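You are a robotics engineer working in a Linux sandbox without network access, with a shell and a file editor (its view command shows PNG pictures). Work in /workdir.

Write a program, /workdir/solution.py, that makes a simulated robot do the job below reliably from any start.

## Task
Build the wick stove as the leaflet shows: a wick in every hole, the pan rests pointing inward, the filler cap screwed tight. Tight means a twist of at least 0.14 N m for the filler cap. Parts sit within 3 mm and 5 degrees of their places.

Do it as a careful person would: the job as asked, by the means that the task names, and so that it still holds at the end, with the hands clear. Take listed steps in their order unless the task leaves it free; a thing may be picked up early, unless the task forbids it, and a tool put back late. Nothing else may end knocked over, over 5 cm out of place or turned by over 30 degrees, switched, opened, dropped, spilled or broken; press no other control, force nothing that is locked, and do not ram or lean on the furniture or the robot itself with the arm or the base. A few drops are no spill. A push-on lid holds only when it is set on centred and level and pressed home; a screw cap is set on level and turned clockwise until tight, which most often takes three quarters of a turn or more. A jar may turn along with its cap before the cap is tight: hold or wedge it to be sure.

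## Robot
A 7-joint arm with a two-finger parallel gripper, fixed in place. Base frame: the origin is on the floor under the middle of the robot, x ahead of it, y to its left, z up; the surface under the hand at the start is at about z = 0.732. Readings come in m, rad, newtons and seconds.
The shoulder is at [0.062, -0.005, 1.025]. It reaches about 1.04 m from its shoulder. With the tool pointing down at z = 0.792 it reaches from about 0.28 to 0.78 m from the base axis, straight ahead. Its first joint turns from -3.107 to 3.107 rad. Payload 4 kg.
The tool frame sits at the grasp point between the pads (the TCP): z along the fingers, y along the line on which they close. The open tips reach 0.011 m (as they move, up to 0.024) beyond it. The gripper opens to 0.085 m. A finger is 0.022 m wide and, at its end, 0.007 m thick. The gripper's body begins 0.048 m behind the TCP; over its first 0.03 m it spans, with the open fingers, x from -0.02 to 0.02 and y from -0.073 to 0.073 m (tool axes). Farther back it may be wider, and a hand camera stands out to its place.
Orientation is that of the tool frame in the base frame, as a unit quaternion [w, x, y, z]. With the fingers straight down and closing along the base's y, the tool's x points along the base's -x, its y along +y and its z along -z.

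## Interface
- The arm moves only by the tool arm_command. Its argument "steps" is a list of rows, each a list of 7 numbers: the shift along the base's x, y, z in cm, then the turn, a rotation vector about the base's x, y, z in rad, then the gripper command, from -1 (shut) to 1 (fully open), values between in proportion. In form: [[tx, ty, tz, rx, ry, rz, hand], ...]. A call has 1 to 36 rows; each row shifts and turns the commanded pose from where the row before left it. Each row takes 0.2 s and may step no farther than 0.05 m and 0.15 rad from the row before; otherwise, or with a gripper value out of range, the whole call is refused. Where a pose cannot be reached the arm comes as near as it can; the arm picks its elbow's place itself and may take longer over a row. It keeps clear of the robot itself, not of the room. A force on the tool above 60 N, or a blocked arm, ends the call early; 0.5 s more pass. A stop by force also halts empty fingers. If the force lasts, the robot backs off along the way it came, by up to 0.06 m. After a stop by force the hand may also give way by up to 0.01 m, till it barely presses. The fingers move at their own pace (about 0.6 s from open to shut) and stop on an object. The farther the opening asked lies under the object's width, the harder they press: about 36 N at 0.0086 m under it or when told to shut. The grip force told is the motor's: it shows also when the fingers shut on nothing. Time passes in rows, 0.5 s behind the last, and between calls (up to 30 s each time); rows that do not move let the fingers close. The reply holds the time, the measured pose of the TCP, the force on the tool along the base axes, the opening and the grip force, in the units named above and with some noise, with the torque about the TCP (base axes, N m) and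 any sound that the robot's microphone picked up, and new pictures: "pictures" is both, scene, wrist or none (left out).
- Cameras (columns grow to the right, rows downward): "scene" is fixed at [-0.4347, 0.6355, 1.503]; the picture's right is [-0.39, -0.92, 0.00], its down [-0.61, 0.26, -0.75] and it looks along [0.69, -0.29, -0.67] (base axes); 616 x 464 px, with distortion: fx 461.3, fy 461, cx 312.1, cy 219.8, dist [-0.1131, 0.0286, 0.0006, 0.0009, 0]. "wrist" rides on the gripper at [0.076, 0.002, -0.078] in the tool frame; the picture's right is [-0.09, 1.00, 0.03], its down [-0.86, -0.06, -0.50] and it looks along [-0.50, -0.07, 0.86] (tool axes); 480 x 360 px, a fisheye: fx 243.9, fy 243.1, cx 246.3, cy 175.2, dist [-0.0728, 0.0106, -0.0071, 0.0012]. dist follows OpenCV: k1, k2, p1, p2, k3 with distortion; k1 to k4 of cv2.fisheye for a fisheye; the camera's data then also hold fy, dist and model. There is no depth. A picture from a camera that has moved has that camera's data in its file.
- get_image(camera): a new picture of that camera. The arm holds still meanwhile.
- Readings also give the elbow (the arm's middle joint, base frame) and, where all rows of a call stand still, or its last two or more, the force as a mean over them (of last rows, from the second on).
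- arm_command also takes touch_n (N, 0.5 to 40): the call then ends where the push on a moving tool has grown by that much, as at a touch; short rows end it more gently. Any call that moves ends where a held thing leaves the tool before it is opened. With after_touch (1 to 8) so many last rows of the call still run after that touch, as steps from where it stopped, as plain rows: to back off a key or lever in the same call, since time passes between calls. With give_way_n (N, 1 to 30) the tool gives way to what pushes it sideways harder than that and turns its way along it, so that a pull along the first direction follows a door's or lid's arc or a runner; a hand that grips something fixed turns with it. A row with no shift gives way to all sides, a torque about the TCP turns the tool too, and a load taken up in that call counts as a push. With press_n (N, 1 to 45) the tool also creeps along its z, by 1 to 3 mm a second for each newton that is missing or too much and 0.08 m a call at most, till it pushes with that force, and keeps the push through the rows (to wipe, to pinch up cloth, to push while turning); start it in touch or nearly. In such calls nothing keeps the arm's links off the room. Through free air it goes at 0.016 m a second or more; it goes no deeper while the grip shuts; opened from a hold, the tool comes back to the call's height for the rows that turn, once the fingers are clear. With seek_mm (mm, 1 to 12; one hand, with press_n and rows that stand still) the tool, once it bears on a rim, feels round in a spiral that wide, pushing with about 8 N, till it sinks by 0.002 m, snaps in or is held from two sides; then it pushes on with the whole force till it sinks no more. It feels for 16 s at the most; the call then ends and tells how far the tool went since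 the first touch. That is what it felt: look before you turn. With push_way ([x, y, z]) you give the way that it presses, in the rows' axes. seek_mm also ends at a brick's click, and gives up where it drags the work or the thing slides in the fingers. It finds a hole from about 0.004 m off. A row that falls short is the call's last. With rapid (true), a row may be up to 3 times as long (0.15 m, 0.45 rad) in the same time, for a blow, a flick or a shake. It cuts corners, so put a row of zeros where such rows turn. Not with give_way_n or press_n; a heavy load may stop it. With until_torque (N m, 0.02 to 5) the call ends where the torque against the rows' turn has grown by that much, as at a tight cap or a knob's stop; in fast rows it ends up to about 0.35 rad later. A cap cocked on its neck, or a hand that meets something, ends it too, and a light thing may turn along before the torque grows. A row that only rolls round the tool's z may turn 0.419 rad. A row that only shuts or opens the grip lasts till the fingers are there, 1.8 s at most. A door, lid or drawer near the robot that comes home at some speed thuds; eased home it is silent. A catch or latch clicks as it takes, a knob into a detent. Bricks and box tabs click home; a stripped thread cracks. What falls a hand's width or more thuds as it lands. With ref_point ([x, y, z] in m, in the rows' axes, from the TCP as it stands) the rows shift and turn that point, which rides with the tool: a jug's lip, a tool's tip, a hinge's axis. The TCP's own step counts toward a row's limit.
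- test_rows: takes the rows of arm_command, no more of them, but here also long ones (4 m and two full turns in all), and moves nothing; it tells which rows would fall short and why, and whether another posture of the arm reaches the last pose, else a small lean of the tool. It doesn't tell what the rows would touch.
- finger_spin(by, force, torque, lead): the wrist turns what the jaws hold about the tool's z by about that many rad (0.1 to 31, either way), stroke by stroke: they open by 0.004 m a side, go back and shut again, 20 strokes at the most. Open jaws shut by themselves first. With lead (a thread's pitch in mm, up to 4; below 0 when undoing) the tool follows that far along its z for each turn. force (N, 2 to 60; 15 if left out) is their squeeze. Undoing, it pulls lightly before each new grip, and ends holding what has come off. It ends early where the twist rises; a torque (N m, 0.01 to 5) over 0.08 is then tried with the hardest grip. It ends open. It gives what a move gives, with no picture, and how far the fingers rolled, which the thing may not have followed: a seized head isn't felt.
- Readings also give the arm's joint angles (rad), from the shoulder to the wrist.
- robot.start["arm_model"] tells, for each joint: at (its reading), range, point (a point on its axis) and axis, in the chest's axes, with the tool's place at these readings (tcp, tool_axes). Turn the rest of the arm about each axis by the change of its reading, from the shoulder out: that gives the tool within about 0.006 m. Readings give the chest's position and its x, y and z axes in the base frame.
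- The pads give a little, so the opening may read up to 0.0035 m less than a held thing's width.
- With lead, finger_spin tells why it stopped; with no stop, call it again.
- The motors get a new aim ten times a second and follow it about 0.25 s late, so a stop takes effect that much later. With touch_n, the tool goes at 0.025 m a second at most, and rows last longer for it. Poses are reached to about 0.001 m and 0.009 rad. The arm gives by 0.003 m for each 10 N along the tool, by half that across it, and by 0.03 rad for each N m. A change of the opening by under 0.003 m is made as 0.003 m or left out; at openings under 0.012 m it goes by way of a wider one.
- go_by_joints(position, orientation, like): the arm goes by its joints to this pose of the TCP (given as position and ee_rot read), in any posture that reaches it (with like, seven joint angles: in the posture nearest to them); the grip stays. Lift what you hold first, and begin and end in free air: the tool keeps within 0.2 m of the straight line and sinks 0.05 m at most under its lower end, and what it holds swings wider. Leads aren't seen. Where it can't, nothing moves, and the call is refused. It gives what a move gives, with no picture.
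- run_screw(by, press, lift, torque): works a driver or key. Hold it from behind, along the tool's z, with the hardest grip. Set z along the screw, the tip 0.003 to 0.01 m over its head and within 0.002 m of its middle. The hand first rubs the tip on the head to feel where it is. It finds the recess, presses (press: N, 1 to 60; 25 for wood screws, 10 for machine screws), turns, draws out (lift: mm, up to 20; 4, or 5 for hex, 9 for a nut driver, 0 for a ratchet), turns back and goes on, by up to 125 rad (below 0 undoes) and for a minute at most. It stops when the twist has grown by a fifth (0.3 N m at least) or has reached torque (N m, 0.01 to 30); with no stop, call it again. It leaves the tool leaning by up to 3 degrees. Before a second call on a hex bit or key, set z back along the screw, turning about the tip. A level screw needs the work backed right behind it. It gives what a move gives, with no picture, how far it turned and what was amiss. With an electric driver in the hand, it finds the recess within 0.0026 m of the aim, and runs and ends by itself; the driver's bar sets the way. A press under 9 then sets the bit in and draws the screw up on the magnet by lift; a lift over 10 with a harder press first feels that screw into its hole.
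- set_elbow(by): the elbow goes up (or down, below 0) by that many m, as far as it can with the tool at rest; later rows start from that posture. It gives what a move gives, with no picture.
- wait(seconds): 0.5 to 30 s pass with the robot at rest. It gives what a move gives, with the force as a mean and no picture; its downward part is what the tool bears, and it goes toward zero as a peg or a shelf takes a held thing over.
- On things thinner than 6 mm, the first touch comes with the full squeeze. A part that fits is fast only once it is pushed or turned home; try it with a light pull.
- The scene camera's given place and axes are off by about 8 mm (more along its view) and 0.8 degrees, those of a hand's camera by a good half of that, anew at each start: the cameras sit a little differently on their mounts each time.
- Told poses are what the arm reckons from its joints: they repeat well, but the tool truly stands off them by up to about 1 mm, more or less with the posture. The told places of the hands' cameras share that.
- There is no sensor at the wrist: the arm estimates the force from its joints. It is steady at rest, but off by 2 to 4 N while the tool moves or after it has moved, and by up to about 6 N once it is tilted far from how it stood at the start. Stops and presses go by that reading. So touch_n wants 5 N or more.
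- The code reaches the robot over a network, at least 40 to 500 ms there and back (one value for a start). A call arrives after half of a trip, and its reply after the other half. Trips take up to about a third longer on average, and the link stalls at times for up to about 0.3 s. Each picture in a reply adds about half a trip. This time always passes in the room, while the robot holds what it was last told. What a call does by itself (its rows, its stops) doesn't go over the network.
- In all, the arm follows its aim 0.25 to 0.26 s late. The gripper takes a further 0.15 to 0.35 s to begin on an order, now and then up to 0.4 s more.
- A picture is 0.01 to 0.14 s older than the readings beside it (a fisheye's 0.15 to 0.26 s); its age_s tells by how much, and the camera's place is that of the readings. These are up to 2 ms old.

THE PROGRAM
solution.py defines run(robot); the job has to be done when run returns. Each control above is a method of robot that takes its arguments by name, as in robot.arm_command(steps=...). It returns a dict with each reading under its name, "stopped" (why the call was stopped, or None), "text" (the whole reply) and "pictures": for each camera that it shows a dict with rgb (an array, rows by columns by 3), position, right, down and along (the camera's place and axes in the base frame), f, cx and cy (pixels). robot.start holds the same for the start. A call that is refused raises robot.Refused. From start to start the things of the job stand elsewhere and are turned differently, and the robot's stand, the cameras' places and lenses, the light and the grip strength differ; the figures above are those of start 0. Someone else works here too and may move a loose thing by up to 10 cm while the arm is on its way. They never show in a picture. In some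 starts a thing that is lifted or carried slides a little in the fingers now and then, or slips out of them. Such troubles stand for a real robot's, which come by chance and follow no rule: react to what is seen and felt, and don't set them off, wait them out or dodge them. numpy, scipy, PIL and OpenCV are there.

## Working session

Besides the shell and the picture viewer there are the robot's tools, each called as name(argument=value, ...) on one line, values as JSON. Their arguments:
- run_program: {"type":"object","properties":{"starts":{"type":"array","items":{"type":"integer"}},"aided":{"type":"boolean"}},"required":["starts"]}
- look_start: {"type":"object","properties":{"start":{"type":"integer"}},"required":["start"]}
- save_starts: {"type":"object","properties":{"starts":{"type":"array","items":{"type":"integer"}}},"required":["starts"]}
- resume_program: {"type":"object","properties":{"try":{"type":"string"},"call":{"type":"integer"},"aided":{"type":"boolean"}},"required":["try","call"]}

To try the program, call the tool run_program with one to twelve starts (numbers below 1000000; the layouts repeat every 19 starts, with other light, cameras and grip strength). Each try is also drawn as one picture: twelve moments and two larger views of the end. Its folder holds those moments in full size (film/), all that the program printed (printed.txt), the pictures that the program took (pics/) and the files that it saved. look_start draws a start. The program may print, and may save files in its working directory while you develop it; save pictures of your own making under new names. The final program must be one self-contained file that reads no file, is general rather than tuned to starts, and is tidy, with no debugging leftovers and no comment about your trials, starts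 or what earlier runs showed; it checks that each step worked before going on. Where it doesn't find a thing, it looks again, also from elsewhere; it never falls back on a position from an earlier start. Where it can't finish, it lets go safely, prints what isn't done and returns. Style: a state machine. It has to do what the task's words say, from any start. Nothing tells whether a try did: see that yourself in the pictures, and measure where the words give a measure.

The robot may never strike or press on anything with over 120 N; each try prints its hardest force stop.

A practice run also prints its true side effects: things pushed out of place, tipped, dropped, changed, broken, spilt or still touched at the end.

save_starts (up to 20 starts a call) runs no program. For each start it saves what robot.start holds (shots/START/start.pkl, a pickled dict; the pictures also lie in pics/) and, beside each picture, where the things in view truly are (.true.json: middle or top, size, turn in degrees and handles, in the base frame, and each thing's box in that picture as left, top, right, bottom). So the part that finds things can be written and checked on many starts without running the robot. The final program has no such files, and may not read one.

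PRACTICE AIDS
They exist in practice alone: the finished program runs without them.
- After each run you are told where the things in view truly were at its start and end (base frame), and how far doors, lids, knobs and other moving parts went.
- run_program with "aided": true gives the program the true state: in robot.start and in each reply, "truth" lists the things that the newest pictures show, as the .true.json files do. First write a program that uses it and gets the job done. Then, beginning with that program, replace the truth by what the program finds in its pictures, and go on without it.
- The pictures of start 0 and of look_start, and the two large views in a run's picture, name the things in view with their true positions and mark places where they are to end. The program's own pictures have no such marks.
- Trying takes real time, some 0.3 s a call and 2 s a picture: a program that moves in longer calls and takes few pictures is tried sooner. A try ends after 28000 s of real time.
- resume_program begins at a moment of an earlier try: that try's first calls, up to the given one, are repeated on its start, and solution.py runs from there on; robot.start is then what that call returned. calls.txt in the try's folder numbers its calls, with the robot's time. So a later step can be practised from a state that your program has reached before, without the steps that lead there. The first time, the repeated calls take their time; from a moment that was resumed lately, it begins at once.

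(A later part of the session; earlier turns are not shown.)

```bash
cd /workdir && cat src/e_arm.py src/f_plan.py
```

```text
# ---------------------------------------------------------------- the arm

class Arm:
    """Moves the tool between poses and keeps the newest readings."""

    def __init__(self, robot):
        self.robot = robot
        self.shoulder = np.array(robot.start["chest position"]) + robot.start["arm_model"]["point"][1]
        self.mount, self.white = np.zeros(6), np.ones(3)
        self.pivot = np.zeros(3)     # in the tool frame: what stays on its way when the tool has to lean
        self.opening = FULL_GAP
        self.take(robot.start)

    def take(self, reply):
        self.reply, self.pose, self.gap = reply, tool_pose(reply), reply["finger_gap"]
        return reply

    def azimuth(self, point):
        return bearing(np.asarray(point) - self.shoulder)

    def stretch(self, pose):
        return np.linalg.norm(pose.p - WRIST * pose.R[:, 2] - self.shoulder)

    def twist(self, pose):
        """The last joint's angle, near enough: 0 with the camera on the far side, +-pi at its ends."""
        return wrap(yaw_of(pose.R) - self.azimuth(pose.p - WRIST * pose.R[:, 2]) - np.pi)

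    def allowed(self, point, yaw):
        """The yaw nearest to this one that keeps the last joint off its ends, with the tool above point."""
        far = self.azimuth(point) + np.pi
        return far + np.clip(wrap(yaw - far), -150 * DEG, 150 * DEG)

    def within_reach(self, pose, pivot=None):
        """The pose, leaned outward about a pivot as far as it takes to reach it."""
        pivot = pose.apply(self.pivot) if pivot is None else pivot
        axis = heading(self.azimuth(pivot) - np.pi / 2)
        for lean in np.arange(0, 60, 0.5) * DEG:
            R = turn(axis * lean)
            leaned = Pose(pivot + R @ (pose.p - pivot), R @ pose.R)
            if self.stretch(leaned) <= REACH:
                return leaned
        raise Trouble("a pose is out of reach")

    def send(self, rows, **options):
        hand = float(np.clip(2 * self.opening / FULL_GAP - 1, -1, 1))
        steps = [[float(v) for v in row] + [hand] for row in rows]
        options.setdefault("pictures", "none")
        return self.take(self.robot.arm_command(steps=steps, **options))

    def rest(self, rows, **options):
        return self.send(np.zeros((rows, 6)), **options)

    def grip(self, opening):
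        self.opening = opening
        return self.rest(4)

    def raise_elbow(self):
        """Brings back an elbow that has wandered off to the side."""
        if abs(self.reply["joint angles"][2]) > 0.7:
            self.take(self.robot.set_elbow(by=0.2))

    def rows_through(self, poses):
        chain = [self.pose] + poses
        return [np.r_[(b.p - a.p) * 100, turn_vector(b.R @ a.R.T)] for a, b in zip(chain, chain[1:])]

    def line(self, goal, step=0.02, **options):
        """One call along the straight line to goal. Tells why it stopped early, if it did."""
        shift, spin = goal.p - self.pose.p, turn_vector(goal.R @ self.pose.R.T)
        count = int(np.clip(np.ceil(max(np.linalg.norm(shift) / step, np.linalg.norm(spin) / 0.1)), 1, 36))
        return self.send([np.r_[shift * 100, spin] / count] * count, **options)["stopped"]

    def settle(self, goal, within=0.0005):
        """Small moves until the tool stands at goal."""
        for _ in range(3):
            if (np.linalg.norm((goal.p - self.pose.p) * [1, 1, 0.5]) < within
                    and np.linalg.norm(turn_vector(goal.R @ self.pose.R.T)) < 0.006):
                break
            if self.line(goal):
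                raise Trouble("the arm was stopped: " + self.reply["stopped"])

    def sweep(self, start, twist, goal):
        """Poses on the way round the shoulder, with the wrist turning the way that its range allows."""
        def describe(pose, twist):
            azimuth, yaw = self.azimuth(pose.p), yaw_of(pose.R)
            relative = twist + wrap(yaw - azimuth - np.pi - twist)
            lean = turn_vector(turn(-UP * azimuth) @ pose.R @ pointing_down(yaw).T @ turn(UP * azimuth))
            return np.r_[azimuth, level_distance(pose.p, self.shoulder), pose.p[2], relative, lean]
        a, b = describe(start, twist), describe(goal, self.twist(goal))
        span = max(np.linalg.norm((b - a)[:3] * [max(a[1], b[1]), 1, 1]) / 0.01,
                   (abs((b - a)[0] + (b - a)[3]) + np.linalg.norm((b - a)[4:])) / 0.03)
        poses = []
        for t in np.linspace(0, 1, int(span) + 2)[1:]:
            azimuth, radius, z, relative, *lean = a + (b - a) * t
            R = turn(UP * azimuth) @ turn(lean) @ pointing_down(relative + np.pi)
            poses.append(self.within_reach(Pose(at_height(self.shoulder + radius * heading(azimuth), z), R)))
        return poses

    def route(self, goal, height):
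        """Closely spaced poses: up to height, round to above goal, and down to it."""
        twist = self.twist(self.pose)
        twist += 2 * np.pi * round((self.reply["joint angles"][6] - twist) / (2 * np.pi))
        top = max(height, min(self.pose.p[2], goal.p[2]))
        first, second = self.pose.raised_to(max(top, self.pose.p[2])), goal.raised_to(max(top, goal.p[2]))
        up = [self.within_reach(self.pose.raised_to(z)) for z in np.arange(self.pose.p[2], first.p[2], 0.01)[1:]]
        down = [self.within_reach(goal.raised_to(z)) for z in np.arange(goal.p[2], second.p[2], 0.01)[::-1]]
        return up, self.sweep(first, twist, second), down

    def follow(self, route):
        poses, last = [], self.pose
        for leg in route:
            for pose, following in zip(leg, leg[1:] + [None]):
                if (following is None or np.linalg.norm(following.p - last.p) > 0.042
                        or np.linalg.norm(turn_vector(following.R @ last.R.T)) > 0.135):
                    poses.append(pose)
                    last = pose
        while poses:
            if not self.near(poses[0]):
                self.line(poses[0])
            stopped = self.send(self.rows_through(poses[:36]))["stopped"]
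            if stopped:
                raise Trouble("the arm was stopped: " + stopped)
            poses = poses[36:]
        if not self.near(last, 0.006, 0.04):
            self.line(last)
            if not self.near(last, 0.01, 0.06):
                raise Trouble("the arm fell short")

    def near(self, pose, distance=0.049, angle=0.147):
        return (np.linalg.norm(pose.p - self.pose.p) < distance
                and np.linalg.norm(turn_vector(pose.R @ self.pose.R.T)) < angle)

    def view(self, target, aim, yaw, pitch=0.0, roll=0.0):
        """The tool's pose that has target at aim, a point in the tool frame."""
        R = pointing_down(yaw, pitch, roll)
        return self.within_reach(Pose(target - R @ aim, R), target)

    def shoot(self):
        """A picture by the hand's camera, once the hand is at rest."""
        reply = self.rest(1, pictures="wrist")
        return Shot(reply["pictures"]["wrist"], self.pose, self.gap, self.white).correct(self.mount)


# ---------------------------------------------------------------- the steps, and how to hold their parts

@dataclass
class Hold:
    """A way for the fingers to take a kind of part, in the part's frame."""
    width: float                     # the opening with the part between the pads
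    opening: float                   # on the way in
    release: float                   # on the way out
    low: float                       # the height of the fingertips' lowest corner
    inset: float                     # from the fingertips' end to the middle of the contact
    places: tuple = ((0, 0),)        # where that middle may lie: (x, y)
    yaws: tuple = (0,)
    cost: float = 0.0


HOLDS = {CAP: [Hold(0.030, 0.048, 0.040, 0.004, 0.006)],
         WICK: [Hold(0.012, 0.028, 0.018, 0.0405, 0.006)],
         WIDE: [Hold(0.0035, 0.018, 0.014, 0.063, 0.010, ((0, -0.0468), (0, 0.0468)))],
         NARROW: [Hold(0.056, 0.072, 0.064, 0.071, 0.009)],
         SPREADER: [Hold(0.014, 0.032, 0.026, 0.013, 0.006)],
         SHIELD: [Hold(0.003, 0.018, 0.012, 0.077, 0.009, ((0, -0.066), (0, 0.066)))],
         REST: [Hold(0.005, 0.022, 0.018, 0.107, 0.018, ((0.006, 0),), (0, np.pi)),
                Hold(0.058, 0.074, 0.068, 0.119, 0.014, ((0.0215, 0),), (np.pi / 2, -np.pi / 2), cost=2.0)]}


@dataclass
class Grip:
    """A hold at one slant of the fingers, with the tool's pose in the part's frame."""
    hold: Hold
    pitch: float
    pose: Pose

    @property
    def cost(self):
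        return self.hold.cost + 2.5 * abs(self.pitch) + 2 * self.pitch ** 2


@dataclass(eq=False)
class Step:
    """A part and its seat in the tank's frame. A step that is not final only sets the part down for a new grip."""
    name: str
    kind: Kind
    seat: Pose
    entry: float         # how far above its seat the part meets the tank
    hover: float         # how far above its seat it is lined up
    final: bool = True

    @property
    def on_tank(self):
        return np.hypot(*self.seat.p[:2]) < BODY[0]


def leaflet():
    return [Step("filler cap", CAP, upright(FITTING_RING * heading(0.0) + UP * 0.0614), 0.0046, 0.020),
            *(Step(f"wick {i + 1}", WICK, upright(place), 0.028, 0.040) for i, place in enumerate(circle(HOLE_RING, 0.042))),
            Step("wide sleeve", WIDE, upright(UP * 0.060), 0.010, 0.052),
            Step("narrow sleeve", NARROW, upright(UP * 0.070), 0.010, 0.087),
            Step("flame spreader", SPREADER, upright(UP * 0.152), 0.008, 0.022),
            Step("wind shield", SHIELD, upright(UP * 0.052), 0.010, 0.075),
            *(Step(f"pan rest {i + 1}", REST, upright(FITTING_RING * heading(angle) + UP * 0.051, angle + np.pi), 0.027, 0.040)
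              for i, angle in enumerate(SOCKET_ANGLES))]


def grips(kind):
    """All the ways to hold a part, the plainest first."""
    found = []
    for hold in HOLDS[kind]:
        for pitch, yaw, place in product(np.arange(-48, 49, 4) * DEG, hold.yaws, hold.places):
            R = pointing_down(yaw, pitch)
            contact = np.array([*place, hold.low + 0.011 * abs(np.sin(pitch)) + hold.inset * np.cos(pitch)])
            found.append(Grip(hold, pitch, Pose(contact - (tip_reach(hold.width) - hold.inset) * R[:, 2], R)))
    return sorted(found, key=lambda grip: grip.cost)


def turns(kind):
    """The turns about its axis that leave a part as it is."""
    return [upright(np.zeros(3), yaw) for yaw in ([0] if kind is REST else np.arange(0, 360, 15) * DEG)]


@cache
def hand_points(gap):
    """Points all over the hand, in the tool frame."""
    points = []
    for limits in hand_boxes(gap).reshape(-1, 3, 2):
        spacing = 0.007 if limits[2, 1] > -0.02 else 0.013
        grid = np.stack(np.meshgrid(*(np.linspace(a, b, int((b - a) / spacing) + 2) for a, b in limits)), -1)
        points.append(grid[((grid == limits[:, 0]) | (grid == limits[:, 1])).any(-1)])
    return np.vstack(points)


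def body_points(kind):
    """Points on the edges of a part, in its own frame."""
    return np.vstack([piece.edges(np.array([1.0, 0, 0]))[:, :3] for piece in kind.pieces])


def clearances(points, things):
    """How near each thing comes to the points; what is far away counts as 0.05."""
    gaps = np.full(len(things), 0.05)
    for i, thing in enumerate(things):
        size = np.hypot(thing.kind.radius, thing.kind.height / 2) + 0.03
        near = points[((points - thing.middle) ** 2).sum(1) < size ** 2]
        gaps[i] = thing.distance(near).min(initial=0.05)
    return gaps
```

```bash
cd /workdir && sed -n 1,300p src/g_job.py
```

```text
# ---------------------------------------------------------------- the bench

class Bench:
    """What is known of the things on the bench."""

    def __init__(self, tank):
        self.tank = Thing(TANK, tank)
        self.loose = []      # parts that wait, and what stands about
        self.fitted = []     # the steps that are done
        self.homes = []      # the parts as they stood on the bench when they were taken

    @property
    def level(self):
        return self.tank.pose.p[2]

    def seated(self, step):
        return Thing(step.kind, self.tank.pose @ step.seat)

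    def things(self, without=None):
        return [self.tank, *map(self.seated, self.fitted), *(thing for thing in self.loose if thing is not without)]

    def is_on_tank(self, thing):
        return level_distance(thing.middle, self.tank.pose.p) < BODY[0]

    def is_free(self, thing, without=None):
        """Whether thing can be where it seems to be, with the things that are known."""
        for other in self.things(without):
            same = other.kind is thing.kind
            apart = min(2 * thing.kind.radius, 0.03) if same else 0.7 * max(thing.kind.radius, other.kind.radius)
            if other.kind is not RACK and level_distance(thing.middle, other.middle) < apart:
                return False
        return not self.is_on_tank(thing)


# ---------------------------------------------------------------- the job

class State(Enum):
    CALIBRATE = auto()
    SURVEY = auto()
    CHOOSE = auto()
    LOCATE = auto()
    PICK = auto()
    CARRY = auto()
    SEAT = auto()
    RELEASE = auto()
    INSPECT = auto()
    TIGHTEN = auto()
    RECOVER = auto()
    FINISH = auto()
    DONE = auto()


class Job:
    """The state machine: each state is a method that returns the next state."""

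    PATIENCE = 12            # troubles with one part before the job is given up

    def __init__(self, robot):
        self.robot, self.arm = robot, Arm(robot)
        self.bench = None
        self.steps = leaflet()
        self.part = None     # the thing to be fitted next
        self.grip = None     # how it is taken
        self.stance = None   # the tool's pose for taking it
        self.held = None     # its pose in the tool frame, while it is held
        self.spin = None     # its turn on the seat
        self.looks = 0       # how often its seat is still to be looked at, should it go missing
        self.troubles = 0    # since the last part was fitted
        self.tight = False

    def run(self):
        state = State.CALIBRATE
        while state is not State.DONE:
            try:
                state = getattr(self, state.name.lower())()
            except (Trouble, self.robot.Refused) as trouble:
                print(f"{self.step.name if self.steps else 'stove'}, {state.name.lower()}: {trouble}")
                self.troubles += 1
                if state is State.FINISH:
                    state = State.DONE
                else:
                    state = State.RECOVER if self.troubles < self.PATIENCE + 3 else State.FINISH
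        left = [step.name for step in self.steps if step.final]
        print("Not done: " + ", ".join(left) if left else "The stove is built.")

    @property
    def step(self):
        return self.steps[0]

    @property
    def hold(self):
        return self.grip.hold

    @property
    def seat_pose(self):
        return self.bench.tank.pose @ self.step.seat

    # ------------------------------------------------------------ moving and looking

    def go(self, goal):
        """Takes the tool to goal, as low as the things on the way allow."""
        arm = self.arm
        points = hand_points(round(arm.gap, 3))[::2]
        arm.pivot = np.zeros(3)
        if self.held:
            points = np.vstack([points, self.held.apply(body_points(self.step.kind))])
            arm.pivot = self.held.p
        things = self.bench.things() if self.bench else []
        far = level_distance(goal.p, arm.pose.p) > 0.12
        if far and not self.held:
            arm.raise_elbow()
        floor = (self.bench.level if self.bench else BENCH_GUESS) + (0.12 if far else 0.02)
        for height in min(goal.p[2], arm.pose.p[2]) + np.arange(0, 0.4, 0.02):
            route = arm.route(goal, height)
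            swept = (pose.apply(points) for pose in route[1][::-2])
            if all(p[:, 2].min() > floor and clearances(p, things).min(initial=1) > 0.02 for p in swept):
                break
        arm.follow(route)

    def look(self, target, distance, yaw, pitch=0.0):
        """A picture of target from about so far beyond the TCP."""
        self.go(self.arm.view(target, np.array([0.015, 0, distance]), self.arm.allowed(target, yaw), pitch))
        return self.arm.shoot()

    def overlook(self, azimuth, radius, level):
        """A picture of the bench from high above a place, given by its direction and distance from the shoulder."""
        place = at_height(self.arm.shoulder + radius * heading(azimuth), level + 0.30)
        self.go(self.arm.within_reach(Pose(place, pointing_down(azimuth + np.pi / 2, -8 * DEG)), place))
        return self.arm.shoot()

    def stance_cost(self, tool, gap, rise, things):
        """How awkward it is to stand at tool and to rise from there; infinite where the hand cannot."""
        arm = self.arm
        stretch = max(arm.stretch(tool), arm.stretch(tool.shifted(UP * rise)))
        twist = abs(arm.twist(tool))
        if stretch > REACH or twist > 162 * DEG:
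            return np.inf
        points = tool.apply(hand_points(gap))
        gaps = clearances(points, things)
        if gaps.min() < 0.001 or points[:, 2].min() < self.bench.level + 0.002:
            return np.inf
        tight = np.clip(1 - gaps / 0.025, 0, None) ** 2
        return 2 * tight.max() + 0.3 * tight.sum() + max(stretch - REACH + 0.015, 0) * 60 + 0.1 * twist

    def best_stance(self, pose, grip, gap, rise, things):
        """The cost and the tool's pose of the best way to stand at a part with this grip."""
        tools = [pose @ spin @ grip for spin in turns(self.step.kind)]
        return min(((self.stance_cost(tool, gap, rise, things), tool) for tool in tools), key=lambda pair: pair[0])

    def plan(self, part, step):
        """The grip that suits both the part's place and its seat: its cost, the grip, and the tool's pose."""
        things, best = self.bench.things(without=part), (np.inf, None, None)
        seat = self.bench.seated(step).pose
        for grip in grips(part.kind):
            cost = grip.cost
            if cost < best[0]:
                cost += self.best_stance(seat, grip.pose, grip.hold.width + 0.005, step.hover + 0.012, things)[0]
            if cost < best[0]:
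                picking, tool = self.best_stance(part.pose, grip.pose, grip.hold.opening, LIFT, things)
                cost += picking
            if cost < best[0]:
                best = (cost, grip, tool)
        return best

    def delivery(self, step):
        """The cost and the tool's pose for setting the part that is held on this step's seat."""
        return self.best_stance(self.bench.seated(step).pose, self.held.inverse(), self.hold.width + 0.002,
                                step.hover, self.bench.things())

    def put_aside(self, cost):
        """Puts in a step that sets the part down for a new grip: where such a part stood, or on an open seat."""
        step, bench = self.step, self.bench
        entry = step.kind.rack - step.kind.foot
        places = [replace(step, seat=bench.tank.pose.inverse() @ home.pose, entry=entry, hover=entry + 0.013, final=False)
                  for home in bench.homes if home.kind is step.kind and bench.is_free(home, self.part)]
        places += [replace(other, name=step.name, final=False) for other in self.steps[1:] if other.kind is step.kind]
        costs = [cost(place) for place in places]
        if min(costs, default=np.inf) < np.inf:
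            self.steps.insert(0, places[np.argmin(costs)])
            note("stage", self.seat_pose, *self.step.seat.p)

    def measure_tank(self, shots, others=()):
        """Brings the tank's pose up to date. Tells whether the pictures show it near where it was."""
        tank = self.bench.tank
        match = Match(TANK, tank.pose, shots, self.bench.things()[1:] + list(others))
        if match.weight < 20:
            return False
        pose, score = match.best(freedom(0.0015, yaw=0.01), caution=1 / match.weight)
        note("tank", pose, score, match.weight)
        if score > 0.4:
            tank.pose = pose
        return score > 0.4

    def find_tank(self):
        """Makes sure of the tank from above, and finds it anew if it has been moved."""
        tank, was = self.bench.tank, self.bench.tank.pose
        for side in (90, -90, 180):
            shot = self.look(was.p + UP * 0.05, 0.26 + 0.1 * bool(self.held), self.arm.azimuth(was.p) + side * DEG)
            if self.measure_tank([shot]):
                if level_distance(tank.pose.p, was.p) < 0.003:
                    tank.pose = was
                return
            for _, rim in find(TANK_RIM, [shot], was.p, 0.1, 1)[:1]:
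                tank.pose = face_neck([shot], rim.pose, 1 * DEG)
                if self.measure_tank([shot]):
                    return
            tank.pose = was
        raise Trouble("the tank is not to be seen")

    # ------------------------------------------------------------ getting to know the bench

    def glimpse_tank(self):
        """Roughly where the tank's top is: by the fixed camera, or else by the hand's."""
        around = at_height(self.arm.shoulder, BENCH_GUESS + BODY[1])
        spot = spot_tank(Shot(self.robot.get_image(camera="scene")["pictures"]["scene"]), around, 0.9)
        if spot is not None and self.troubles % 3 < 2:
            return spot
        for azimuth in self.arm.azimuth(self.robot.start["position"]) + np.array([0, 25, 50, -25]) * DEG:
            spot = spot_tank(self.overlook(azimuth, 0.55, BENCH_GUESS + 0.02), around + 0.55 * heading(azimuth), 0.25)
            if spot is not None:
                return spot
        raise Trouble("the tank is not to be seen")

    def calibrate(self):
        """Finds the tank, and by its holes the bench's height and the error of the camera's mount."""
        arm, spot = self.arm, self.glimpse_tank()
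        azimuth, tank, mount, shots, sightings, miss = arm.azimuth(spot), None, np.zeros(6), [], [], 1.0
        way = -DEG if self.troubles % 2 == 0 else DEG
        for side, aim, pitch, roll in [(30, (0.03, 0, 0.22), 0, 0), (60, (0.01, 0, 0.13), 0, 0),
                                       (110, (0.04, 0, 0.14), -25, 0), (150, (0.03, 0.06, 0.13), 0, 0),
                                       (195, (0.03, 0, 0.15), 20, 0), (240, (0.03, -0.06, 0.13), 0, 0),
                                       (280, (0.03, 0, 0.15), 0, -22), (320, (0.06, 0, 0.13), 0, 0)]:
            self.go(arm.view(spot + UP * 0.02, np.array(aim), azimuth + side * way, pitch * DEG, roll * DEG))
            shot = arm.shoot().correct(mount)
            shots.append(shot)
            if tank is None:
                spot = spot_tank(shot, spot, 0.13)
                tank = spot is not None and match_holes(shot, upright(spot - UP * BODY[1]), 0.02)
            here = tank and match_holes(shot, tank, 0.015)
            if not here:
                raise Trouble("the tank's holes are not to be seen")
            seen = hole_sightings(shot, here)
            if seen:
                sightings.append((shot, seen))
            if len(sightings) > 1:
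                mount, tank, miss = fit_mount(sightings, tank, mount)
        if len(sightings) < 5 or miss > 0.4:
            raise Trouble("the views of the tank do not agree")
        tank = face_neck([shot.correct(mount) for shot in shots], tank, 45 * DEG)
        grey = np.median(np.vstack([shot.colours(tank.apply(circle(0.055, SEAT[1], 36)))[0] for shot in shots]), 0)
        arm.mount, arm.white, self.bench = mount, grey / grey.mean(), Bench(tank)
        note("cal", tank, miss)
        self.troubles = 0
        return State.SURVEY

    def survey(self):
        """Goes over the whole bench, from new places after a trouble, and lists what stands on it."""
        bench = self.bench
        self.arm.grip(FULL_GAP)
        middle = self.arm.azimuth(bench.tank.pose.p) + (0, 5, -5)[self.troubles % 3] * DEG
        shots = [self.overlook(middle + side * DEG, 0.40, bench.level) for side in (40, 20, 0, -20, -40)]
        shots += [self.overlook(middle + side * DEG, 0.60, bench.level) for side in range(-45, 46, 15)]
        bench.loose = [thing for thing in bench.loose if bench.is_on_tank(thing)]
        for kind, least in LEAST_RATING.items():
            wanted = sum(step.kind is kind for step in self.steps) - sum(thing.kind is kind for thing in bench.loose)
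            wanted += 4 * (kind is BOTTLE)
            for rating, thing in find(kind, shots, bench.tank.pose.p, 0.6, wanted + 3) if wanted > 0 else []:
                if wanted and rating > least and bench.is_free(thing):
                    note("survey " + kind.name, thing.pose, rating, kind=kind)
                    bench.loose.append(thing)
                    wanted -= 1
                    if kind.rack:
                        bench.loose.append(Thing(RACK, upright(at_height(thing.pose.p, bench.level))))
        return State.CHOOSE

    # ------------------------------------------------------------ taking a part

    def choose(self):
        """Picks out the part for the next step; of the pan rests, the one that is hardest to fit goes first."""
        if not self.steps:
            return State.FINISH
        parts = [thing for thing in self.bench.loose if thing.kind is self.step.kind]
        parts = [part for part in parts if self.bench.is_on_tank(part)] or parts
        if not parts:
            raise Trouble("no such part is to be seen")
        parts.sort(key=lambda part: level_distance(part.pose.p, self.arm.shoulder))
        self.part = parts[self.troubles // 2 % len(parts)]
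        if self.step.kind is REST:
            costs = np.array([[min(self.plan(part, step)[0], 99) for part in parts] for step in self.steps])
            seat, part = max(zip(*linear_sum_assignment(costs)), key=lambda pair: costs[pair])
            self.steps.insert(0, self.steps.pop(seat))
            self.part = parts[part]
        part, step = self.part, self.step
        if self.plan(part, step)[0] == np.inf:
            self.put_aside(lambda place: self.plan(part, place)[0] + self.plan(self.bench.seated(place), step)[0])
        return State.LOCATE

    def locate(self):
        """Looks at the part from close by, last from right above the grip."""
        arm, bench, part = self.arm, self.bench, self.part
```

```bash
cd /workdir && sed -n 300,570p src/g_job.py; cat src/y_debug.py; cat dev/scen_scatter.py
```

```text
        arm, bench, part = self.arm, self.bench, self.part
        cost, self.grip, tool = self.plan(part, self.step)
        if cost == np.inf:
            raise Trouble("the hand cannot get at the part")
        note("plan", tool, cost, self.grip.pitch / DEG, self.grip.hold.width)
        spin = (part.pose.inverse() @ tool @ self.grip.pose.inverse()).yaw
        shots = []
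        arm.opening = max(self.hold.opening, 0.05)
        if part.kind is REST:
            shots.append(self.look(part.pose.apply([0.01, 0, 0.10]), 0.13, yaw_of(tool.R) + 60 * DEG))
        self.go(arm.within_reach(tool.shifted(UP * 0.055), tool.p))
        shots.append(arm.shoot())
        match = Match(part.kind, part.pose, shots, bench.things(without=part), bench.level + part.kind.rack - 0.001)
        pose, score = match.best(freedom(0.002, 0.0005, 0.015, 0.03) if part.kind is REST else freedom(0.002), rounds=12)
        note("locate", pose, score, match.weight, tint_of(part.kind, pose, shots), kind=part.kind)
        if score * tint_of(part.kind, pose, shots) < 0.27:
            raise Trouble("the part is not where it was")
        part.pose = pose
        self.stance = pose @ upright(np.zeros(3), spin) @ self.grip.pose
        return State.PICK

    def pick(self):
        arm, bench, part = self.arm, self.bench, self.part
        arm.opening = self.hold.opening
        above = self.stance.shifted(UP * (part.kind.height - self.hold.low + 0.006))
        arm.line(above)
        arm.settle(above, 0.001)
        if arm.line(self.stance, step=0.005, touch_n=8):
            raise Trouble("the fingers met something on the way down")
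        arm.settle(self.stance, 0.0007)
        arm.grip(0.0)
        self.held = self.grip.pose.inverse().shifted(-self.stance.local(arm.pose.p) * [1, 0, 1])
        self.check_grip()
        bench.loose.remove(part)
        bench.homes.append(Thing(part.kind, upright(part.pose.p, part.pose.yaw)))
        arm.line(self.stance.shifted(UP * LIFT), step=0.008)
        self.track(arm.shoot())
        return State.CARRY

    @property
    def holding(self):
        return self.held is not None and max(0.6 * self.hold.width - 0.001, 0.001) < self.arm.gap < self.hold.width + 0.005

    def check_grip(self):
        if not self.holding:
            raise Trouble("the part is not in the fingers")

    def let_slide(self, by):
        """Takes note that the part hangs so much lower in the fingers."""
        self.held = self.held.shifted(-by * self.arm.pose.R[2])

    def track(self, shot):
        """Checks the grip, and follows a round part where the picture shows that it has slid down."""
        self.check_grip()
        tool, kind = self.arm.pose, self.step.kind
        pose, fits = tool @ self.held, []
        if kind is REST:
            note("track", pose, kind=kind)
            return
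        for slide in np.arange(0, 0.025, 0.002):
            match = Match(kind, pose.shifted(-UP * slide), [shot], self.bench.things())
            fits.append(match.best(freedom(0.0005, 0.0007, 0.006), tool.p, rounds=4, count=64, caution=0.005))
        slid, score = max(fits, key=lambda fit: fit[1])
        note("track", pose, max(fits[0][1], fits[1][1]), score, (pose.p - slid.p)[2] * 1000, self.arm.gap * 1000, kind=kind)
        if score > max(fits[0][1], fits[1][1]) + 0.06:
            self.let_slide(pose.p[2] - slid.p[2])
            note("slid", slid, kind=kind)

    # ------------------------------------------------------------ fitting a part

    def over_seat(self, height):
        """The tool's pose that holds the part so far above its seat."""
        return (self.seat_pose @ self.spin @ self.held.inverse()).shifted(UP * height)

    def above_seat(self):
        return (self.arm.pose @ self.held).p[2] - self.seat_pose.p[2]

    def approach(self):
        """Goes to above the seat, the last of the way gently."""
        cost, tool = self.delivery(self.step)
        if cost == np.inf:
            raise Trouble("the hand cannot get at the seat")
        self.spin = upright(np.zeros(3), (self.seat_pose.inverse() @ tool @ self.held).yaw)
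        self.looks = 2
        self.go(self.over_seat(self.step.hover + 0.02))
        self.arm.line(self.over_seat(self.step.hover), step=0.005, touch_n=7)

    def carry(self):
        """Brings the part over its seat, and looks at both until they are in line."""
        arm, step = self.arm, self.step
        self.approach()
        doubtful = step.on_tank
        for _ in range(5):
            shot = arm.shoot()
            self.track(shot)
            if step.on_tank and not self.measure_tank([shot], [Thing(step.kind, arm.pose @ self.held)]) and doubtful:
                self.find_tank()
                self.approach()
                doubtful = False
            elif arm.near(self.over_seat(step.hover), 0.003, 0.02):
                return State.SEAT
            else:
                arm.line(self.over_seat(step.hover), step=0.005, touch_n=7)
        raise Trouble("the part does not line up with its seat")

    def peck(self, offset):
        """Lowers the part, so far beside its seat, until it touches."""
        start = self.over_seat(self.above_seat() + 0.003 * bool(self.arm.reply["stopped"])).shifted(offset)
        self.arm.line(start)
        self.arm.settle(start)
        self.arm.line(self.over_seat(-0.006).shifted(offset), step=0.002, touch_n=6)
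        note("touch", self.arm.pose, self.above_seat() * 1000)
        self.check_grip()

    def has_entered(self):
        """Whether the part has got past the rim of its seat; one that seems not to may only have slid."""
        rim = max(0.55 * self.step.entry, self.step.entry - 0.006, 0.003)
        if self.above_seat() > rim and self.step.kind is not REST:
            self.track(self.arm.shoot())
        elif self.above_seat() > self.step.entry:
            self.let_slide(self.above_seat() - self.step.entry)
        return self.above_seat() <= rim

    def feel_for_seat(self):
        """Tries the seat itself, then places round it, then spirals. Tells whether the part went in."""
        inward = self.seat_pose.R[:, 0]
        pecks = [np.zeros(3), *circle(0.0009, 0, 5), *circle(0.002, 0, 8)]
        spirals = [np.zeros(3), 0.006 * inward, -0.005 * inward]
        for offset in pecks[:1 if self.step.kind is REST and not self.hold.cost else None]:
            self.peck(offset)
            if self.has_entered():
                return True
        for offset in spirals[:None if self.step.kind is REST else 1]:
            self.peck(offset)
            self.arm.rest(4, press_n=10, seek_mm=5, push_way=[0, 0, -1])
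            note("seek", self.arm.pose, self.above_seat() * 1000)
            self.check_grip()
            if self.has_entered():
                return True
        return False

    def seat(self):
        """Lowers the part into its seat and presses it home."""
        self.arm.line(self.over_seat(self.step.entry + 0.004), step=0.005, touch_n=6)
        if not self.feel_for_seat():
            raise Trouble("the part does not go in")
        if self.step.final and self.step.kind is not CAP:
            self.arm.rest(5, press_n=12, push_way=[0, 0, -1])
            note("press", self.arm.pose, self.above_seat() * 1000)
        return State.RELEASE

    def release(self):
        arm = self.arm
        if self.step.final and self.step.kind is not CAP:
            arm.line(arm.pose.shifted(UP * 0.002))
        arm.grip(self.hold.release)
        self.held, arm.pivot = None, np.zeros(3)
        arm.line(arm.pose.shifted(UP * (self.step.kind.height - self.hold.low + 0.005)), step=0.008)
        return State.INSPECT

    def inspect(self):
        """Looks from two sides whether the part sits in its place."""
        arm, bench, step = self.arm, self.bench, self.step
        self.looks -= 1
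        arm.opening = max(arm.opening, 0.06)
        part, yaw = bench.seated(step), yaw_of(arm.pose.R)
        side = (80 if arm.twist(arm.pose) < 70 * DEG else -80) * DEG
        bench.loose.append(part)
        try:
            shots = [self.look(part.pose.apply(UP * step.kind.height), 0.10, yaw + angle) for angle in (0, side)]
            if step.on_tank and not self.measure_tank(shots):
                self.find_tank()
        finally:
            bench.loose.remove(part)
        match = Match(step.kind, self.seat_pose, shots, bench.things(), bench.level + step.kind.rack - 0.001)
        part.pose, score = match.best(freedom(0.001, 0.002, 0.015, 0.03 * (step.kind is REST)), rounds=12)
        off = part.middle - bench.seated(step).middle
        note("inspect", part.pose, score, tint_of(step.kind, part.pose, shots), *(off * 1000), part.pose.tilt / DEG, kind=step.kind)
        if score * tint_of(step.kind, part.pose, shots) < (0.48 if step.kind is SPREADER else 0.25):
            raise Trouble("the part is not to be seen in its place")
        if not step.final:
            self.part = bench.seated(self.steps.pop(0))
            bench.loose.append(self.part)
            self.looks = 0
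            return State.LOCATE if self.troubles < self.PATIENCE else State.FINISH
        if np.linalg.norm(off) > 0.0045 or part.pose.tilt > 4 * DEG:
            raise Trouble("the part does not sit right")
        if step.kind is CAP and not self.tight:
            return State.TIGHTEN
        bench.fitted.append(self.steps.pop(0))
        self.troubles = self.looks = 0
        return State.CHOOSE

    def sector(self, place):
        """Where the hand has most room to turn above place: the yaw to begin at, and how far it may go clockwise."""
        yaws = self.arm.azimuth(place) - np.arange(30, 335, 5) * DEG
        points, things = hand_points(0.045), self.bench.things()[1:]
        gaps = np.array([clearances(Pose(place, pointing_down(yaw)).apply(points), things).min() for yaw in yaws])
        options = [(min(gaps[i:i + n + 1].min(), 0.025) * n ** 0.5 - 0.002 * abs(wrap(yaws[i] - yaw_of(self.arm.pose.R))), i, n)
                   for n in (3, 6, 9, 12, 16, 20, 24) for i in range(len(yaws) - n)]
        _, i, n = max(options)
        return yaws[i], n * 5 * DEG

    def tighten(self):
        """Screws the cap down in strokes, within the sector where the hand has room, until the twist is there."""
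        arm, step, grip = self.arm, self.step, grips(CAP)[0].pose
        yaw, stroke = self.sector((self.seat_pose @ grip).p - UP * 0.009)
        note("stroke", arm.pose, stroke / DEG)

        def stance():
            return Pose((self.seat_pose @ grip).p, pointing_down(yaw))

        arm.opening, self.looks, turned = self.hold.opening, self.PATIENCE, 0.0
        self.go(stance().shifted(UP * 0.025))
        if arm.line(stance(), step=0.008, touch_n=8):
            raise Trouble("the fingers met something on the way down")
        while turned < 30:
            arm.settle(stance(), 0.0007)
            reply = arm.take(self.robot.finger_spin(by=stroke, force=20, torque=CAP_TWIST, lead=1000 * LEAD))
            arm.opening, rolled = arm.gap, abs(reply["fingers rolled"])
            turned += rolled
            step.seat = step.seat.raised_to(max(step.seat.p[2] - LEAD * rolled / (2 * np.pi), CAP_DOWN))
            if reply["stopped"]:
                break
            back = (yaw - yaw_of(arm.pose.R) + 0.3) % (2 * np.pi) - 0.3
            arm.send([[0, 0, 0, 0, 0, back / 6]] * 6)
        note("tight", arm.pose, turned, step.seat.p[2] * 1000)
        if "torque asked" not in (reply["stopped"] or ""):
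            raise Trouble("the cap is not tight")
        self.tight, step.seat = True, step.seat.raised_to(CAP_DOWN)
        arm.line(arm.pose.shifted(UP * 0.02), step=0.008)
        return State.INSPECT

    # ------------------------------------------------------------ after a trouble, and at the end

    def recover(self):
        """Gets the hand clear, and takes the step up again at the state that suits."""
        arm = self.arm
        arm.rest(2)
        if self.holding:
            arm.line(arm.pose.shifted(UP * np.clip(self.step.hover - self.above_seat(), 0.01, 0.09)), step=0.008)
            if self.step.final and (self.troubles % 3 == 0 or self.troubles > self.PATIENCE):
                self.put_aside(lambda place: self.delivery(place)[0])
            return State.CARRY
        if self.held:
            arm.grip(max(self.hold.release, arm.gap + 0.008))
        self.held, arm.pivot = None, np.zeros(3)
        arm.line(arm.within_reach(arm.pose.shifted(UP * 0.04)), step=0.008)
        if self.troubles >= self.PATIENCE:
            return State.FINISH
        if self.bench is None:
            return State.CALIBRATE
        if self.looks > 0:
            return State.INSPECT
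        self.steps = [step for step in self.steps if step.final]
        return State.SURVEY

    def finish(self):
        """Sets down what may still be held, and takes the hand away."""
        arm = self.arm
        if self.holding:
            arm.line(arm.pose.raised_to(self.bench.level), step=0.01, touch_n=6)
            arm.grip(self.hold.release)
        self.held = None
        self.go(arm.pose.raised_to(BENCH_GUESS + 0.33))
        return State.DONE


def run(robot):
    Job(robot).run()


# ---- development hooks
import pickle as _pk, sys as _sys, traceback as _tb, time as _tm
_LOG, _CALLS, _NOTES, _JOB, _TRUTH, _N = [], [], [], [None], [[]], [0]
_shoot, _run, _take, _init = Arm.shoot, run, Arm.take, Job.__init__
_NAMES = {'tank': 'stove tank', 'wick': 'stove wick', 'wide sleeve': 'wide flame sleeve', 'narrow sleeve': 'narrow flame sleeve'}
def _stack(n):
    f = _sys._getframe(2); names = []
    while f and len(names) < n and f.f_code.co_name != 'run':
        names.append(f.f_code.co_name); f = f.f_back
    return "/".join(names)
def _pp(p): return None if p is None else (p.p.copy(), p.R.copy())
def _init2(self, robot):
    _JOB[0] = self; _init(self, robot)
def _shoot2(self):
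    s = _shoot(self); j = _JOB[0]
    r = dict(self.reply); r["tag"] = _stack(4); r["mount"] = self.mount.copy(); r["white"] = self.white.copy()
    pic = dict(r["pictures"]["wrist"]); pic["rgb"] = cv2.imencode(".png", pic["rgb"])[1]; r["pictures"] = {"wrist": pic}
    r["step"] = j.steps[0].name if j.steps else ""; r["held"] = _pp(j.held); r["call"] = _N[0]
    r["things"] = [(t.kind.name, _pp(t.pose)) for t in j.bench.things()] if j.bench else []
    _TRUTH[0] = r.get("truth") or []
    _LOG.append(r)
    _CALLS.append(f"   shot {len(_LOG)-1} {r['tag']}")
    return s
def _take2(self, r):
    extra = [l for l in r['text'].split('\n') if l.split(':')[0] not in ('time_s','position','ee_rot','ft_force','mean force','torque','finger_gap','grip_force','joint angles','elbow','chest position','chest axes',"joints allow a turn about the tool's z of")]
    _CALLS.append(f"{_N[0]} t{r['time_s']} {_stack(5)} {r['position']} F{r.get('mean force', r['ft_force'])} T{r['torque']} gap {r['finger_gap']} j7 {r['joint angles'][6]} {' '.join(extra)[:260]}")
    _N[0] += 1
    return _take(self, r)
def note(tag, pose, *vals, kind=None):
    j = _JOB[0]; err = ""
    kind = kind or (TANK if tag in ("tank", "cal") else None)
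    T = _TRUTH[0]
    if isinstance(T, dict): T = T.get("things") or sum([v.get("things", []) if isinstance(v, dict) else v for v in T.values()], [])
    if kind:
        c = pose.apply([0.0215 if kind is REST else 0, 0, kind.height / 2])
        T = [t for t in T if t["name"] == _NAMES.get(kind.name, kind.name) and "centre" in t]
        if T:
            t = min(T, key=lambda t: np.linalg.norm(c - t["centre"]))
            err = " err " + " ".join(f"{x:.1f}" for x in (c - t["centre"]) * 1000) + f" tilt {pose.tilt/DEG:.1f}/{t['tilt']}"
            if kind in (TANK, REST): err += f" yaw {wrap(pose.yaw - (t['yaw'] + (-90 if kind is TANK else 180)) * DEG) / DEG:.1f}"
    line = f"{j.steps[0].name if j.steps else ''}: {tag} s{len(_LOG)-1} c{_N[0]} " + " ".join(f"{v:.2f}" for v in vals) + err
    _CALLS.append("   # " + line); _NOTES.append(line)
Arm.shoot, Arm.take, Job.__init__ = _shoot2, _take2, _init2
_print = print
def print(*a, **k):
    line = ">> " + " ".join(str(x) for x in a)
    _CALLS.append("   " + line); _NOTES.append(line + f" s{len(_LOG)-1} c{_N[0]}"); _print(*a, **k)
def run(robot):
    t0 = _tm.process_time()
    try:
        _run(robot)
    except Exception:
        print(_tb.format_exc()[-900:])
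    finally:
        _NOTES.append(f"cpu {_tm.process_time() - t0:.0f}")
        _pk.dump((None, _LOG[:110]), open("log.pkl", "wb"))
        for i in range(110, len(_LOG), 110): _pk.dump((None, _LOG[i:i + 110]), open(f"log{i // 110}.pkl", "wb"))
        open("trace.txt", "w").write("\n".join(_CALLS) + "\n")
        open("notes.txt", "w").write("\n".join(_NOTES) + "\n")

# ---- scenario: let parts go on the way, take pictures of where they land
_follow, _choose = Arm.follow, Job.choose
_RNG = [None]; _SEEN = set()
def _follow2(self, route):
    j = _JOB[0]
    if _RNG[0] is None: _RNG[0] = np.random.default_rng(int(j.robot.start["pictures"]["wrist"]["f"] * 1000))
    r = _RNG[0]
    if j.held:
        k = j.step.kind
        p = {CAP: 1, WICK: 0.55, WIDE: 0.5, NARROW: 0.6, SPREADER: 1, SHIELD: 0.5, REST: 1}[k]
        if r.random() < p:
            poses, last = [], self.pose
            for leg in route:
                for pose, following in zip(leg, leg[1:] + [None]):
                    if (following is None or np.linalg.norm(following.p - last.p) > 0.042
                            or np.linalg.norm(turn_vector(following.R @ last.R.T)) > 0.135):
                        poses.append(pose); last = pose
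            poses = poses[:33]
            n = int(r.integers(1, 6)) if r.random() < 0.55 else int(r.integers(1, len(poses)))
            rows = self.rows_through(poses[:n + 3])
            hand = min(2 * (self.gap + 0.012) / FULL_GAP - 1, 1)
            self.take(self.robot.arm_command(steps=[[float(v) for v in row] + [hand if i >= n else -1] for i, row in enumerate(rows)], pictures="none"))
            self.grip(0.085)
            note("dropped", self.pose, n, len(poses), *self.pose.p)
            raise Trouble("let go")
    _follow(self, route)
def _recover(self):
    self.arm.grip(min(self.arm.gap + 0.01, 0.085)); self.held = None
    self.arm.line(self.arm.within_reach(self.arm.pose.shifted(UP * 0.05)))
    self.steps.pop(0); self.troubles = 0
    return State.CHOOSE
def _choose2(self):
    tag = self.step.kind if self.steps else None
    if tag in (WIDE, None) and tag not in _SEEN:
        _SEEN.add(tag)
        self.arm.grip(FULL_GAP); middle = self.arm.azimuth(self.bench.tank.pose.p)
        [self.overlook(middle + side * DEG, 0.40, self.bench.level) for side in (40, 20, 0, -20, -40)]
        [self.overlook(middle + side * DEG, 0.60, self.bench.level) for side in range(-45, 46, 15)]
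    return _choose(self)
Arm.follow, Job.recover, Job.choose = _follow2, _recover, _choose2
LEAST_RATING[CAP] = 0.3
_print = lambda *a, **k: None
```

```bash
cd /workdir && cat dev/util.py dev/ed.py dev/sl.py dev/t31.py dev/t13.py dev/t23.py; ls dev runs
```

```text
import sys,pickle,json,glob,time
sys.path.insert(0,'/workdir');sys.path.insert(0,'/workdir/dev')
import numpy as np, cv2
np.set_printoptions(precision=4,suppress=True,linewidth=160,legacy='1.25')
from mont import mont
import importlib.util
def lib(parts):
    src=''.join(open(f).read() for p in parts for f in sorted(glob.glob(f'/workdir/src/{p}_*.py')))
    open('/tmp/lib_dev.py','w').write(src)
    g={'__name__':'lib'};exec(compile(src,'/tmp/lib_dev.py','exec'),g);return g
globals().update({k:v for k,v in lib('abcdefg').items() if not k.startswith('__')})
def loadrun(d):
    start,log=pickle.load(open(d+'/log.pkl','rb'))
    shots=[]
    for r in log:
        s=Shot(r['pictures']['wrist'],tool_pose(r),r['finger_gap']);s.tag=r['tag'];s.r=r
        if 'mount' in r: s.correct(r['mount'])
        shots.append(s)
    return start,shots
def truth(n):
    T={}
    for f in ('scene','wrist'):
        for t in json.load(open(f'/workdir/shots/{n}/pics/000_{f}.true.json'))['things']:
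            L=T.setdefault(t['name'],[])
            if not any(x['centre']==t['centre'] for x in L): L.append(t)
    return T
def img(s): return np.clip(s.rgb,0,255).astype(np.uint8)
def draw(im,s,kind,pose,others=(),col=(255,0,255),k=1,off=(0,0)):
    P,_=kind.outline(pose,s.camera.p,others)
    for u,v in (s.project(pose.apply(P))-off+0.5)*k-0.5: cv2.circle(im,(int(round(u*16)),int(round(v*16))),12 if k>1 else 6,col,-1,cv2.LINE_AA,4)
    return im
def crop(s,things,centre,w=60,k=4,others=(),h=None):
    h=h or w
    u,v=s.project(centre).round().astype(int);M=np.array([[k,0,-(u-w-0.5)*k-0.5],[0,k,-(v-h-0.5)*k-0.5]],float)
    im=cv2.warpAffine(img(s),M,(2*w*k,2*h*k),flags=cv2.INTER_CUBIC)
    for (kind,pose),col in zip(things,[(255,0,255),(0,255,255),(0,255,0)]*9): draw(im,s,kind,pose,others,col,k,(u-w,v-h))
    return im
def survey(d):
    start,shots=loadrun(d);mount,p,yaw=pickle.load(open(d+'/cal.pkl','rb'))
    for s in shots: s.correct(mount)
    tank=upright(p,yaw)
    white=np.median(np.concatenate([s.colours(tank.apply(circle(0.055,0.062,36)))[0] for s in shots[:8]]),0);white/=white.mean()
    for s in shots: s.rgb/=white
    return shots,upright(p,yaw),truth(int(d.split('start')[1])%19)
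def true_pose(t,kind,z0=None):
    c=np.array(t['centre'])
    if kind.name=='pan rest':
        R=turn(UP*(t['yaw']+180)*DEG)@turn([0,t['tilt']*DEG,0]);return Pose(c-R@[0.0215,0,0.0715],R)
    return upright(at_height(c,t['foot_top_z'][0]),(t['yaw']-90)*DEG if kind.name=='tank' else 0)
NAMES={'stove tank':TANK,'stove wick':WICK,'wide flame sleeve':WIDE,'narrow flame sleeve':NARROW,'wind shield':SHIELD,'flame spreader':SPREADER,'pan rest':REST,'filler cap':CAP}
def loadlog(d):
    log=sum((pickle.load(open(f,'rb'))[1] for f in sorted(glob.glob(d+'/log*.pkl'))),[]);out=[]
    for r in log:
        pic=dict(r['pictures']['wrist']);pic['rgb']=cv2.imdecode(pic['rgb'],1)
        s=Shot(pic,tool_pose(r),r['finger_gap'],r['white']).correct(r['mount']);s.r=r;s.tag=r['tag'];s.step=r['step']
        s.held=Pose(*r['held']) if r['held'] else None
        s.things=[Thing(KINDS[n],Pose(*p)) for n,p in r['things']]
        s.kind=next((k for k in KINDS.values() if s.step.startswith(k.name)),None)
        out.append(s)
    return out
KINDS={k.name:k for k in (TANK,CAP,WICK,WIDE,NARROW,SHIELD,SPREADER,REST,BOTTLE,RACK)}
TN={v:k for k,v in NAMES.items()}
def held_truth(s):
    T=[t for t in s.r.get('truth',[]) if t['name']==TN[s.kind]]
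    if not T: return None
    return min(T,key=lambda t:np.linalg.norm(t['centre']-s.tool.apply([0,0,0.03])))
def sub(f,a,b):
    f='/workdir/src/'+f;s=open(f).read();assert s.count(a)==1,(f,s.count(a),a);open(f,'w').write(s.replace(a,b))
def between(f,a,b,new):
    f='/workdir/src/'+f;s=open(f).read();i=s.index(a);j=s.index(b,i) if b else len(s);open(f,'w').write(s[:i]+new+s[j:])
import sys,re
for d in sys.argv[1:]:
    print('==',d[5:],end=' ');n={};out=[]
    for l in open(d+'/notes.txt'):
        m=re.search(r': track s\d+.* err (\S+) (\S+) (\S+) tilt (\S+)/(\S+)',l)
        if ': touch' in l: n[l.split(':')[0]]=n.get(l.split(':')[0],0)+1
        if m:
            e=[float(x) for x in m.groups()]
            if max(map(abs,e[:3]))>2.5 or abs(e[3]-e[4])>2.8: out.append(l.strip())
        elif l.startswith('>>') or 'seek' in l or 'slid' in l or 'fallen' in l or 'stage' in l: out.append(l.strip()[:300])
        elif 'tight' in l: print('cap',l.split()[-2],end=' ')
        elif l.startswith('cpu'): print(l.strip(),end=' ')
    print({k:v for k,v in n.items() if v>1})
    for l in out[:24]: print('  ',l)
# collect the fallen parts of the scatter runs
from util import *
import collections
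out=[];ims=collections.defaultdict(list)
for d in sorted(glob.glob('runs/014_*')):
    L=loadlog(d);S=[i for i,s in enumerate(L) if s.tag.startswith('overlook')]
    for which,idx in (('a',S[12:24]),('b',S[24:36])):
        sh=[L[i] for i in idx];tank=sh[-1].things[0].pose
        T={}
        for s in sh:
            for t in s.r['truth']: T[(t['name'],tuple(np.round(t['centre'],2)))]=t
        for t in T.values():
            k=NAMES.get(t['name'])
            if k in (None,TANK) or (k is WICK)!=(which=='a'): continue
            c=np.array(t['centre'])
            if any(x.kind is k and np.linalg.norm(x.pose.apply([0.0215*(k is REST),0,k.height/2])-c)<0.005 for x in sh[-1].things): continue
            out.append((d,idx,k.name,t))
            n=nearest_shots(sh,c,3);n.sort(key=lambda s:level_distance(s.camera.p,c))
            if n:
                w=40 if k in(WICK,SPREADER) else 80
                im=crop(n[0],[],c,w=w,k=160//w//2).copy();cv2.putText(im,f"{len(out)-1} z{(c[2]-tank.p[2])*1000:.0f} t{t['tilt']}",(2,12),0,0.42,(255,0,0),1);ims['w' if k is WICK else 'o'].append((k.name,im))
pickle.dump(out,open('dev/fallen.pkl','wb'))
mont([i for _,i in ims['w']],11,'/tmp/w.png');mont([i for _,i in sorted(ims['o'],key=lambda x:x[0])],11,'/tmp/o.png')
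print(len(out))
from util import *
import util
class FR: pass
Job.choose.__globals__['note']=lambda *a,**k:None
for n in range(19)[int(sys.argv[1])::2]:
    r=FR();r.start=pickle.load(open(f'shots/{n}/start.pkl','rb'));T=truth(n)
    j=Job(r);j.bench=Bench(true_pose(T['stove tank'][0],TANK));t0=time.time()
    for nm,k in NAMES.items():
        if k not in (TANK,CAP): j.bench.loose+=[Thing(k,true_pose(t,k)) for t in T.get(nm,[])]
    out=f"{n:2d}";staged=False
    while j.steps:
        st=j.step
        if st.kind is not CAP:
            if not staged: j.choose()
            st=j.step;c,g,tool=j.plan(j.part,st);j.bench.loose.remove(j.part)
            if st.name not in [f'wick {i}' for i in range(2,8)] or c>3.5: out+=f" |{st.name[:3]}{'' if st.final else 'STAGE'} {c:.1f}"+(f" {g.pitch/DEG:.0f}{'E' if g.hold.cost else ''}" if g else "")
        staged=not st.final
        if staged: j.part=j.bench.seated(st);j.bench.loose.append(j.part)
        else: j.bench.fitted.append(st)
        j.steps.pop(0)
    print(out,round(time.time()-t0))
from util import *
for d in sys.argv[1:]:
    L=loadlog(d);sh=[s for s in L if s.tag.startswith('survey')];sh=[s for s in sh if s.r['call']<sh[0].r['call']+2*int(__import__('os').environ.get('N',8))-1]
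    T=truth(int(d.split('start')[1])%19);tank=sh[-1].things[0].pose;o=d[-2:];t0=time.time()
    for k,n in ((WICK,8),(CAP,1),(SPREADER,1),(NARROW,1),(WIDE,1),(SHIELD,1),(REST,3),(BOTTLE,3)):
        F=[(r,t) for r,t in find(k,sh,tank.p,0.6,n) if level_distance(t.pose.p,tank.p)>0.1]
        if TN.get(k) in T:
            ok=[min(level_distance(t.pose.apply([0.0215*(k is REST),0,k.height/2]),np.array(u['centre'])) for u in T[TN[k]])<0.004 for r,t in F]
            g=[r for (r,t),x in zip(F,ok) if x];b=[r for (r,t),x in zip(F,ok) if not x]
            o+=f" {k.name[:3]} {min(g,default=0):.2f}/{max(b,default=0):.2f}"+("" if len(g)==n else f" ONLY{len(g)}")
        else: o+=f" {k.name[:3]} "+",".join(f"{r:.2f}" for r,t in F[:n+2])
    print(o,round(time.time()-t0),flush=True)
dev:
cal0.py
ed.py
explib.py
fallen.pkl
geo.py
k0.npy
meas1.py
meas2.py
meas3.py
meas4.py
mont.py
old
scen_scatter.py
show.py
sl.py
t1.py
t10.py
t11.py
t12.py
t13.py
t14.py
t15.py
t16.py
t17.py
t18.py
t19.py
t2.py
t20.py
t21.py
t22.py
t23.py
t24.py
t3.py
t30.py
t31.py
t4.py
t5.py
t6.py
t7.py
t8.py
t9.py
util.py
z_collect.py

runs:
002_start0
003_start0
004_start0
005_start0
006_start0
007_start0
008_start15
008_start2
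008_start4
008_start7
009_start0
009_start1
009_start11
009_start12
009_start16
009_start3
009_start5
009_start9
010_start0
010_start3
011_start0
011_start1
011_start11
011_start15
011_start16
011_start2
011_start4
011_start5
011_start7
011_start9
012_start22
012_start23
012_start27
012_start29
012_start31
012_start32
012_start33
012_start36
012_start37
012_start38
012_start40
012_start44
013_start22
013_start31
013_start34
013_start40
013_start42
013_start44
014_start0
014_start1
014_start11
014_start12
014_start15
014_start16
014_start2
014_start3
014_start4
014_start5
014_start7
014_start9
```

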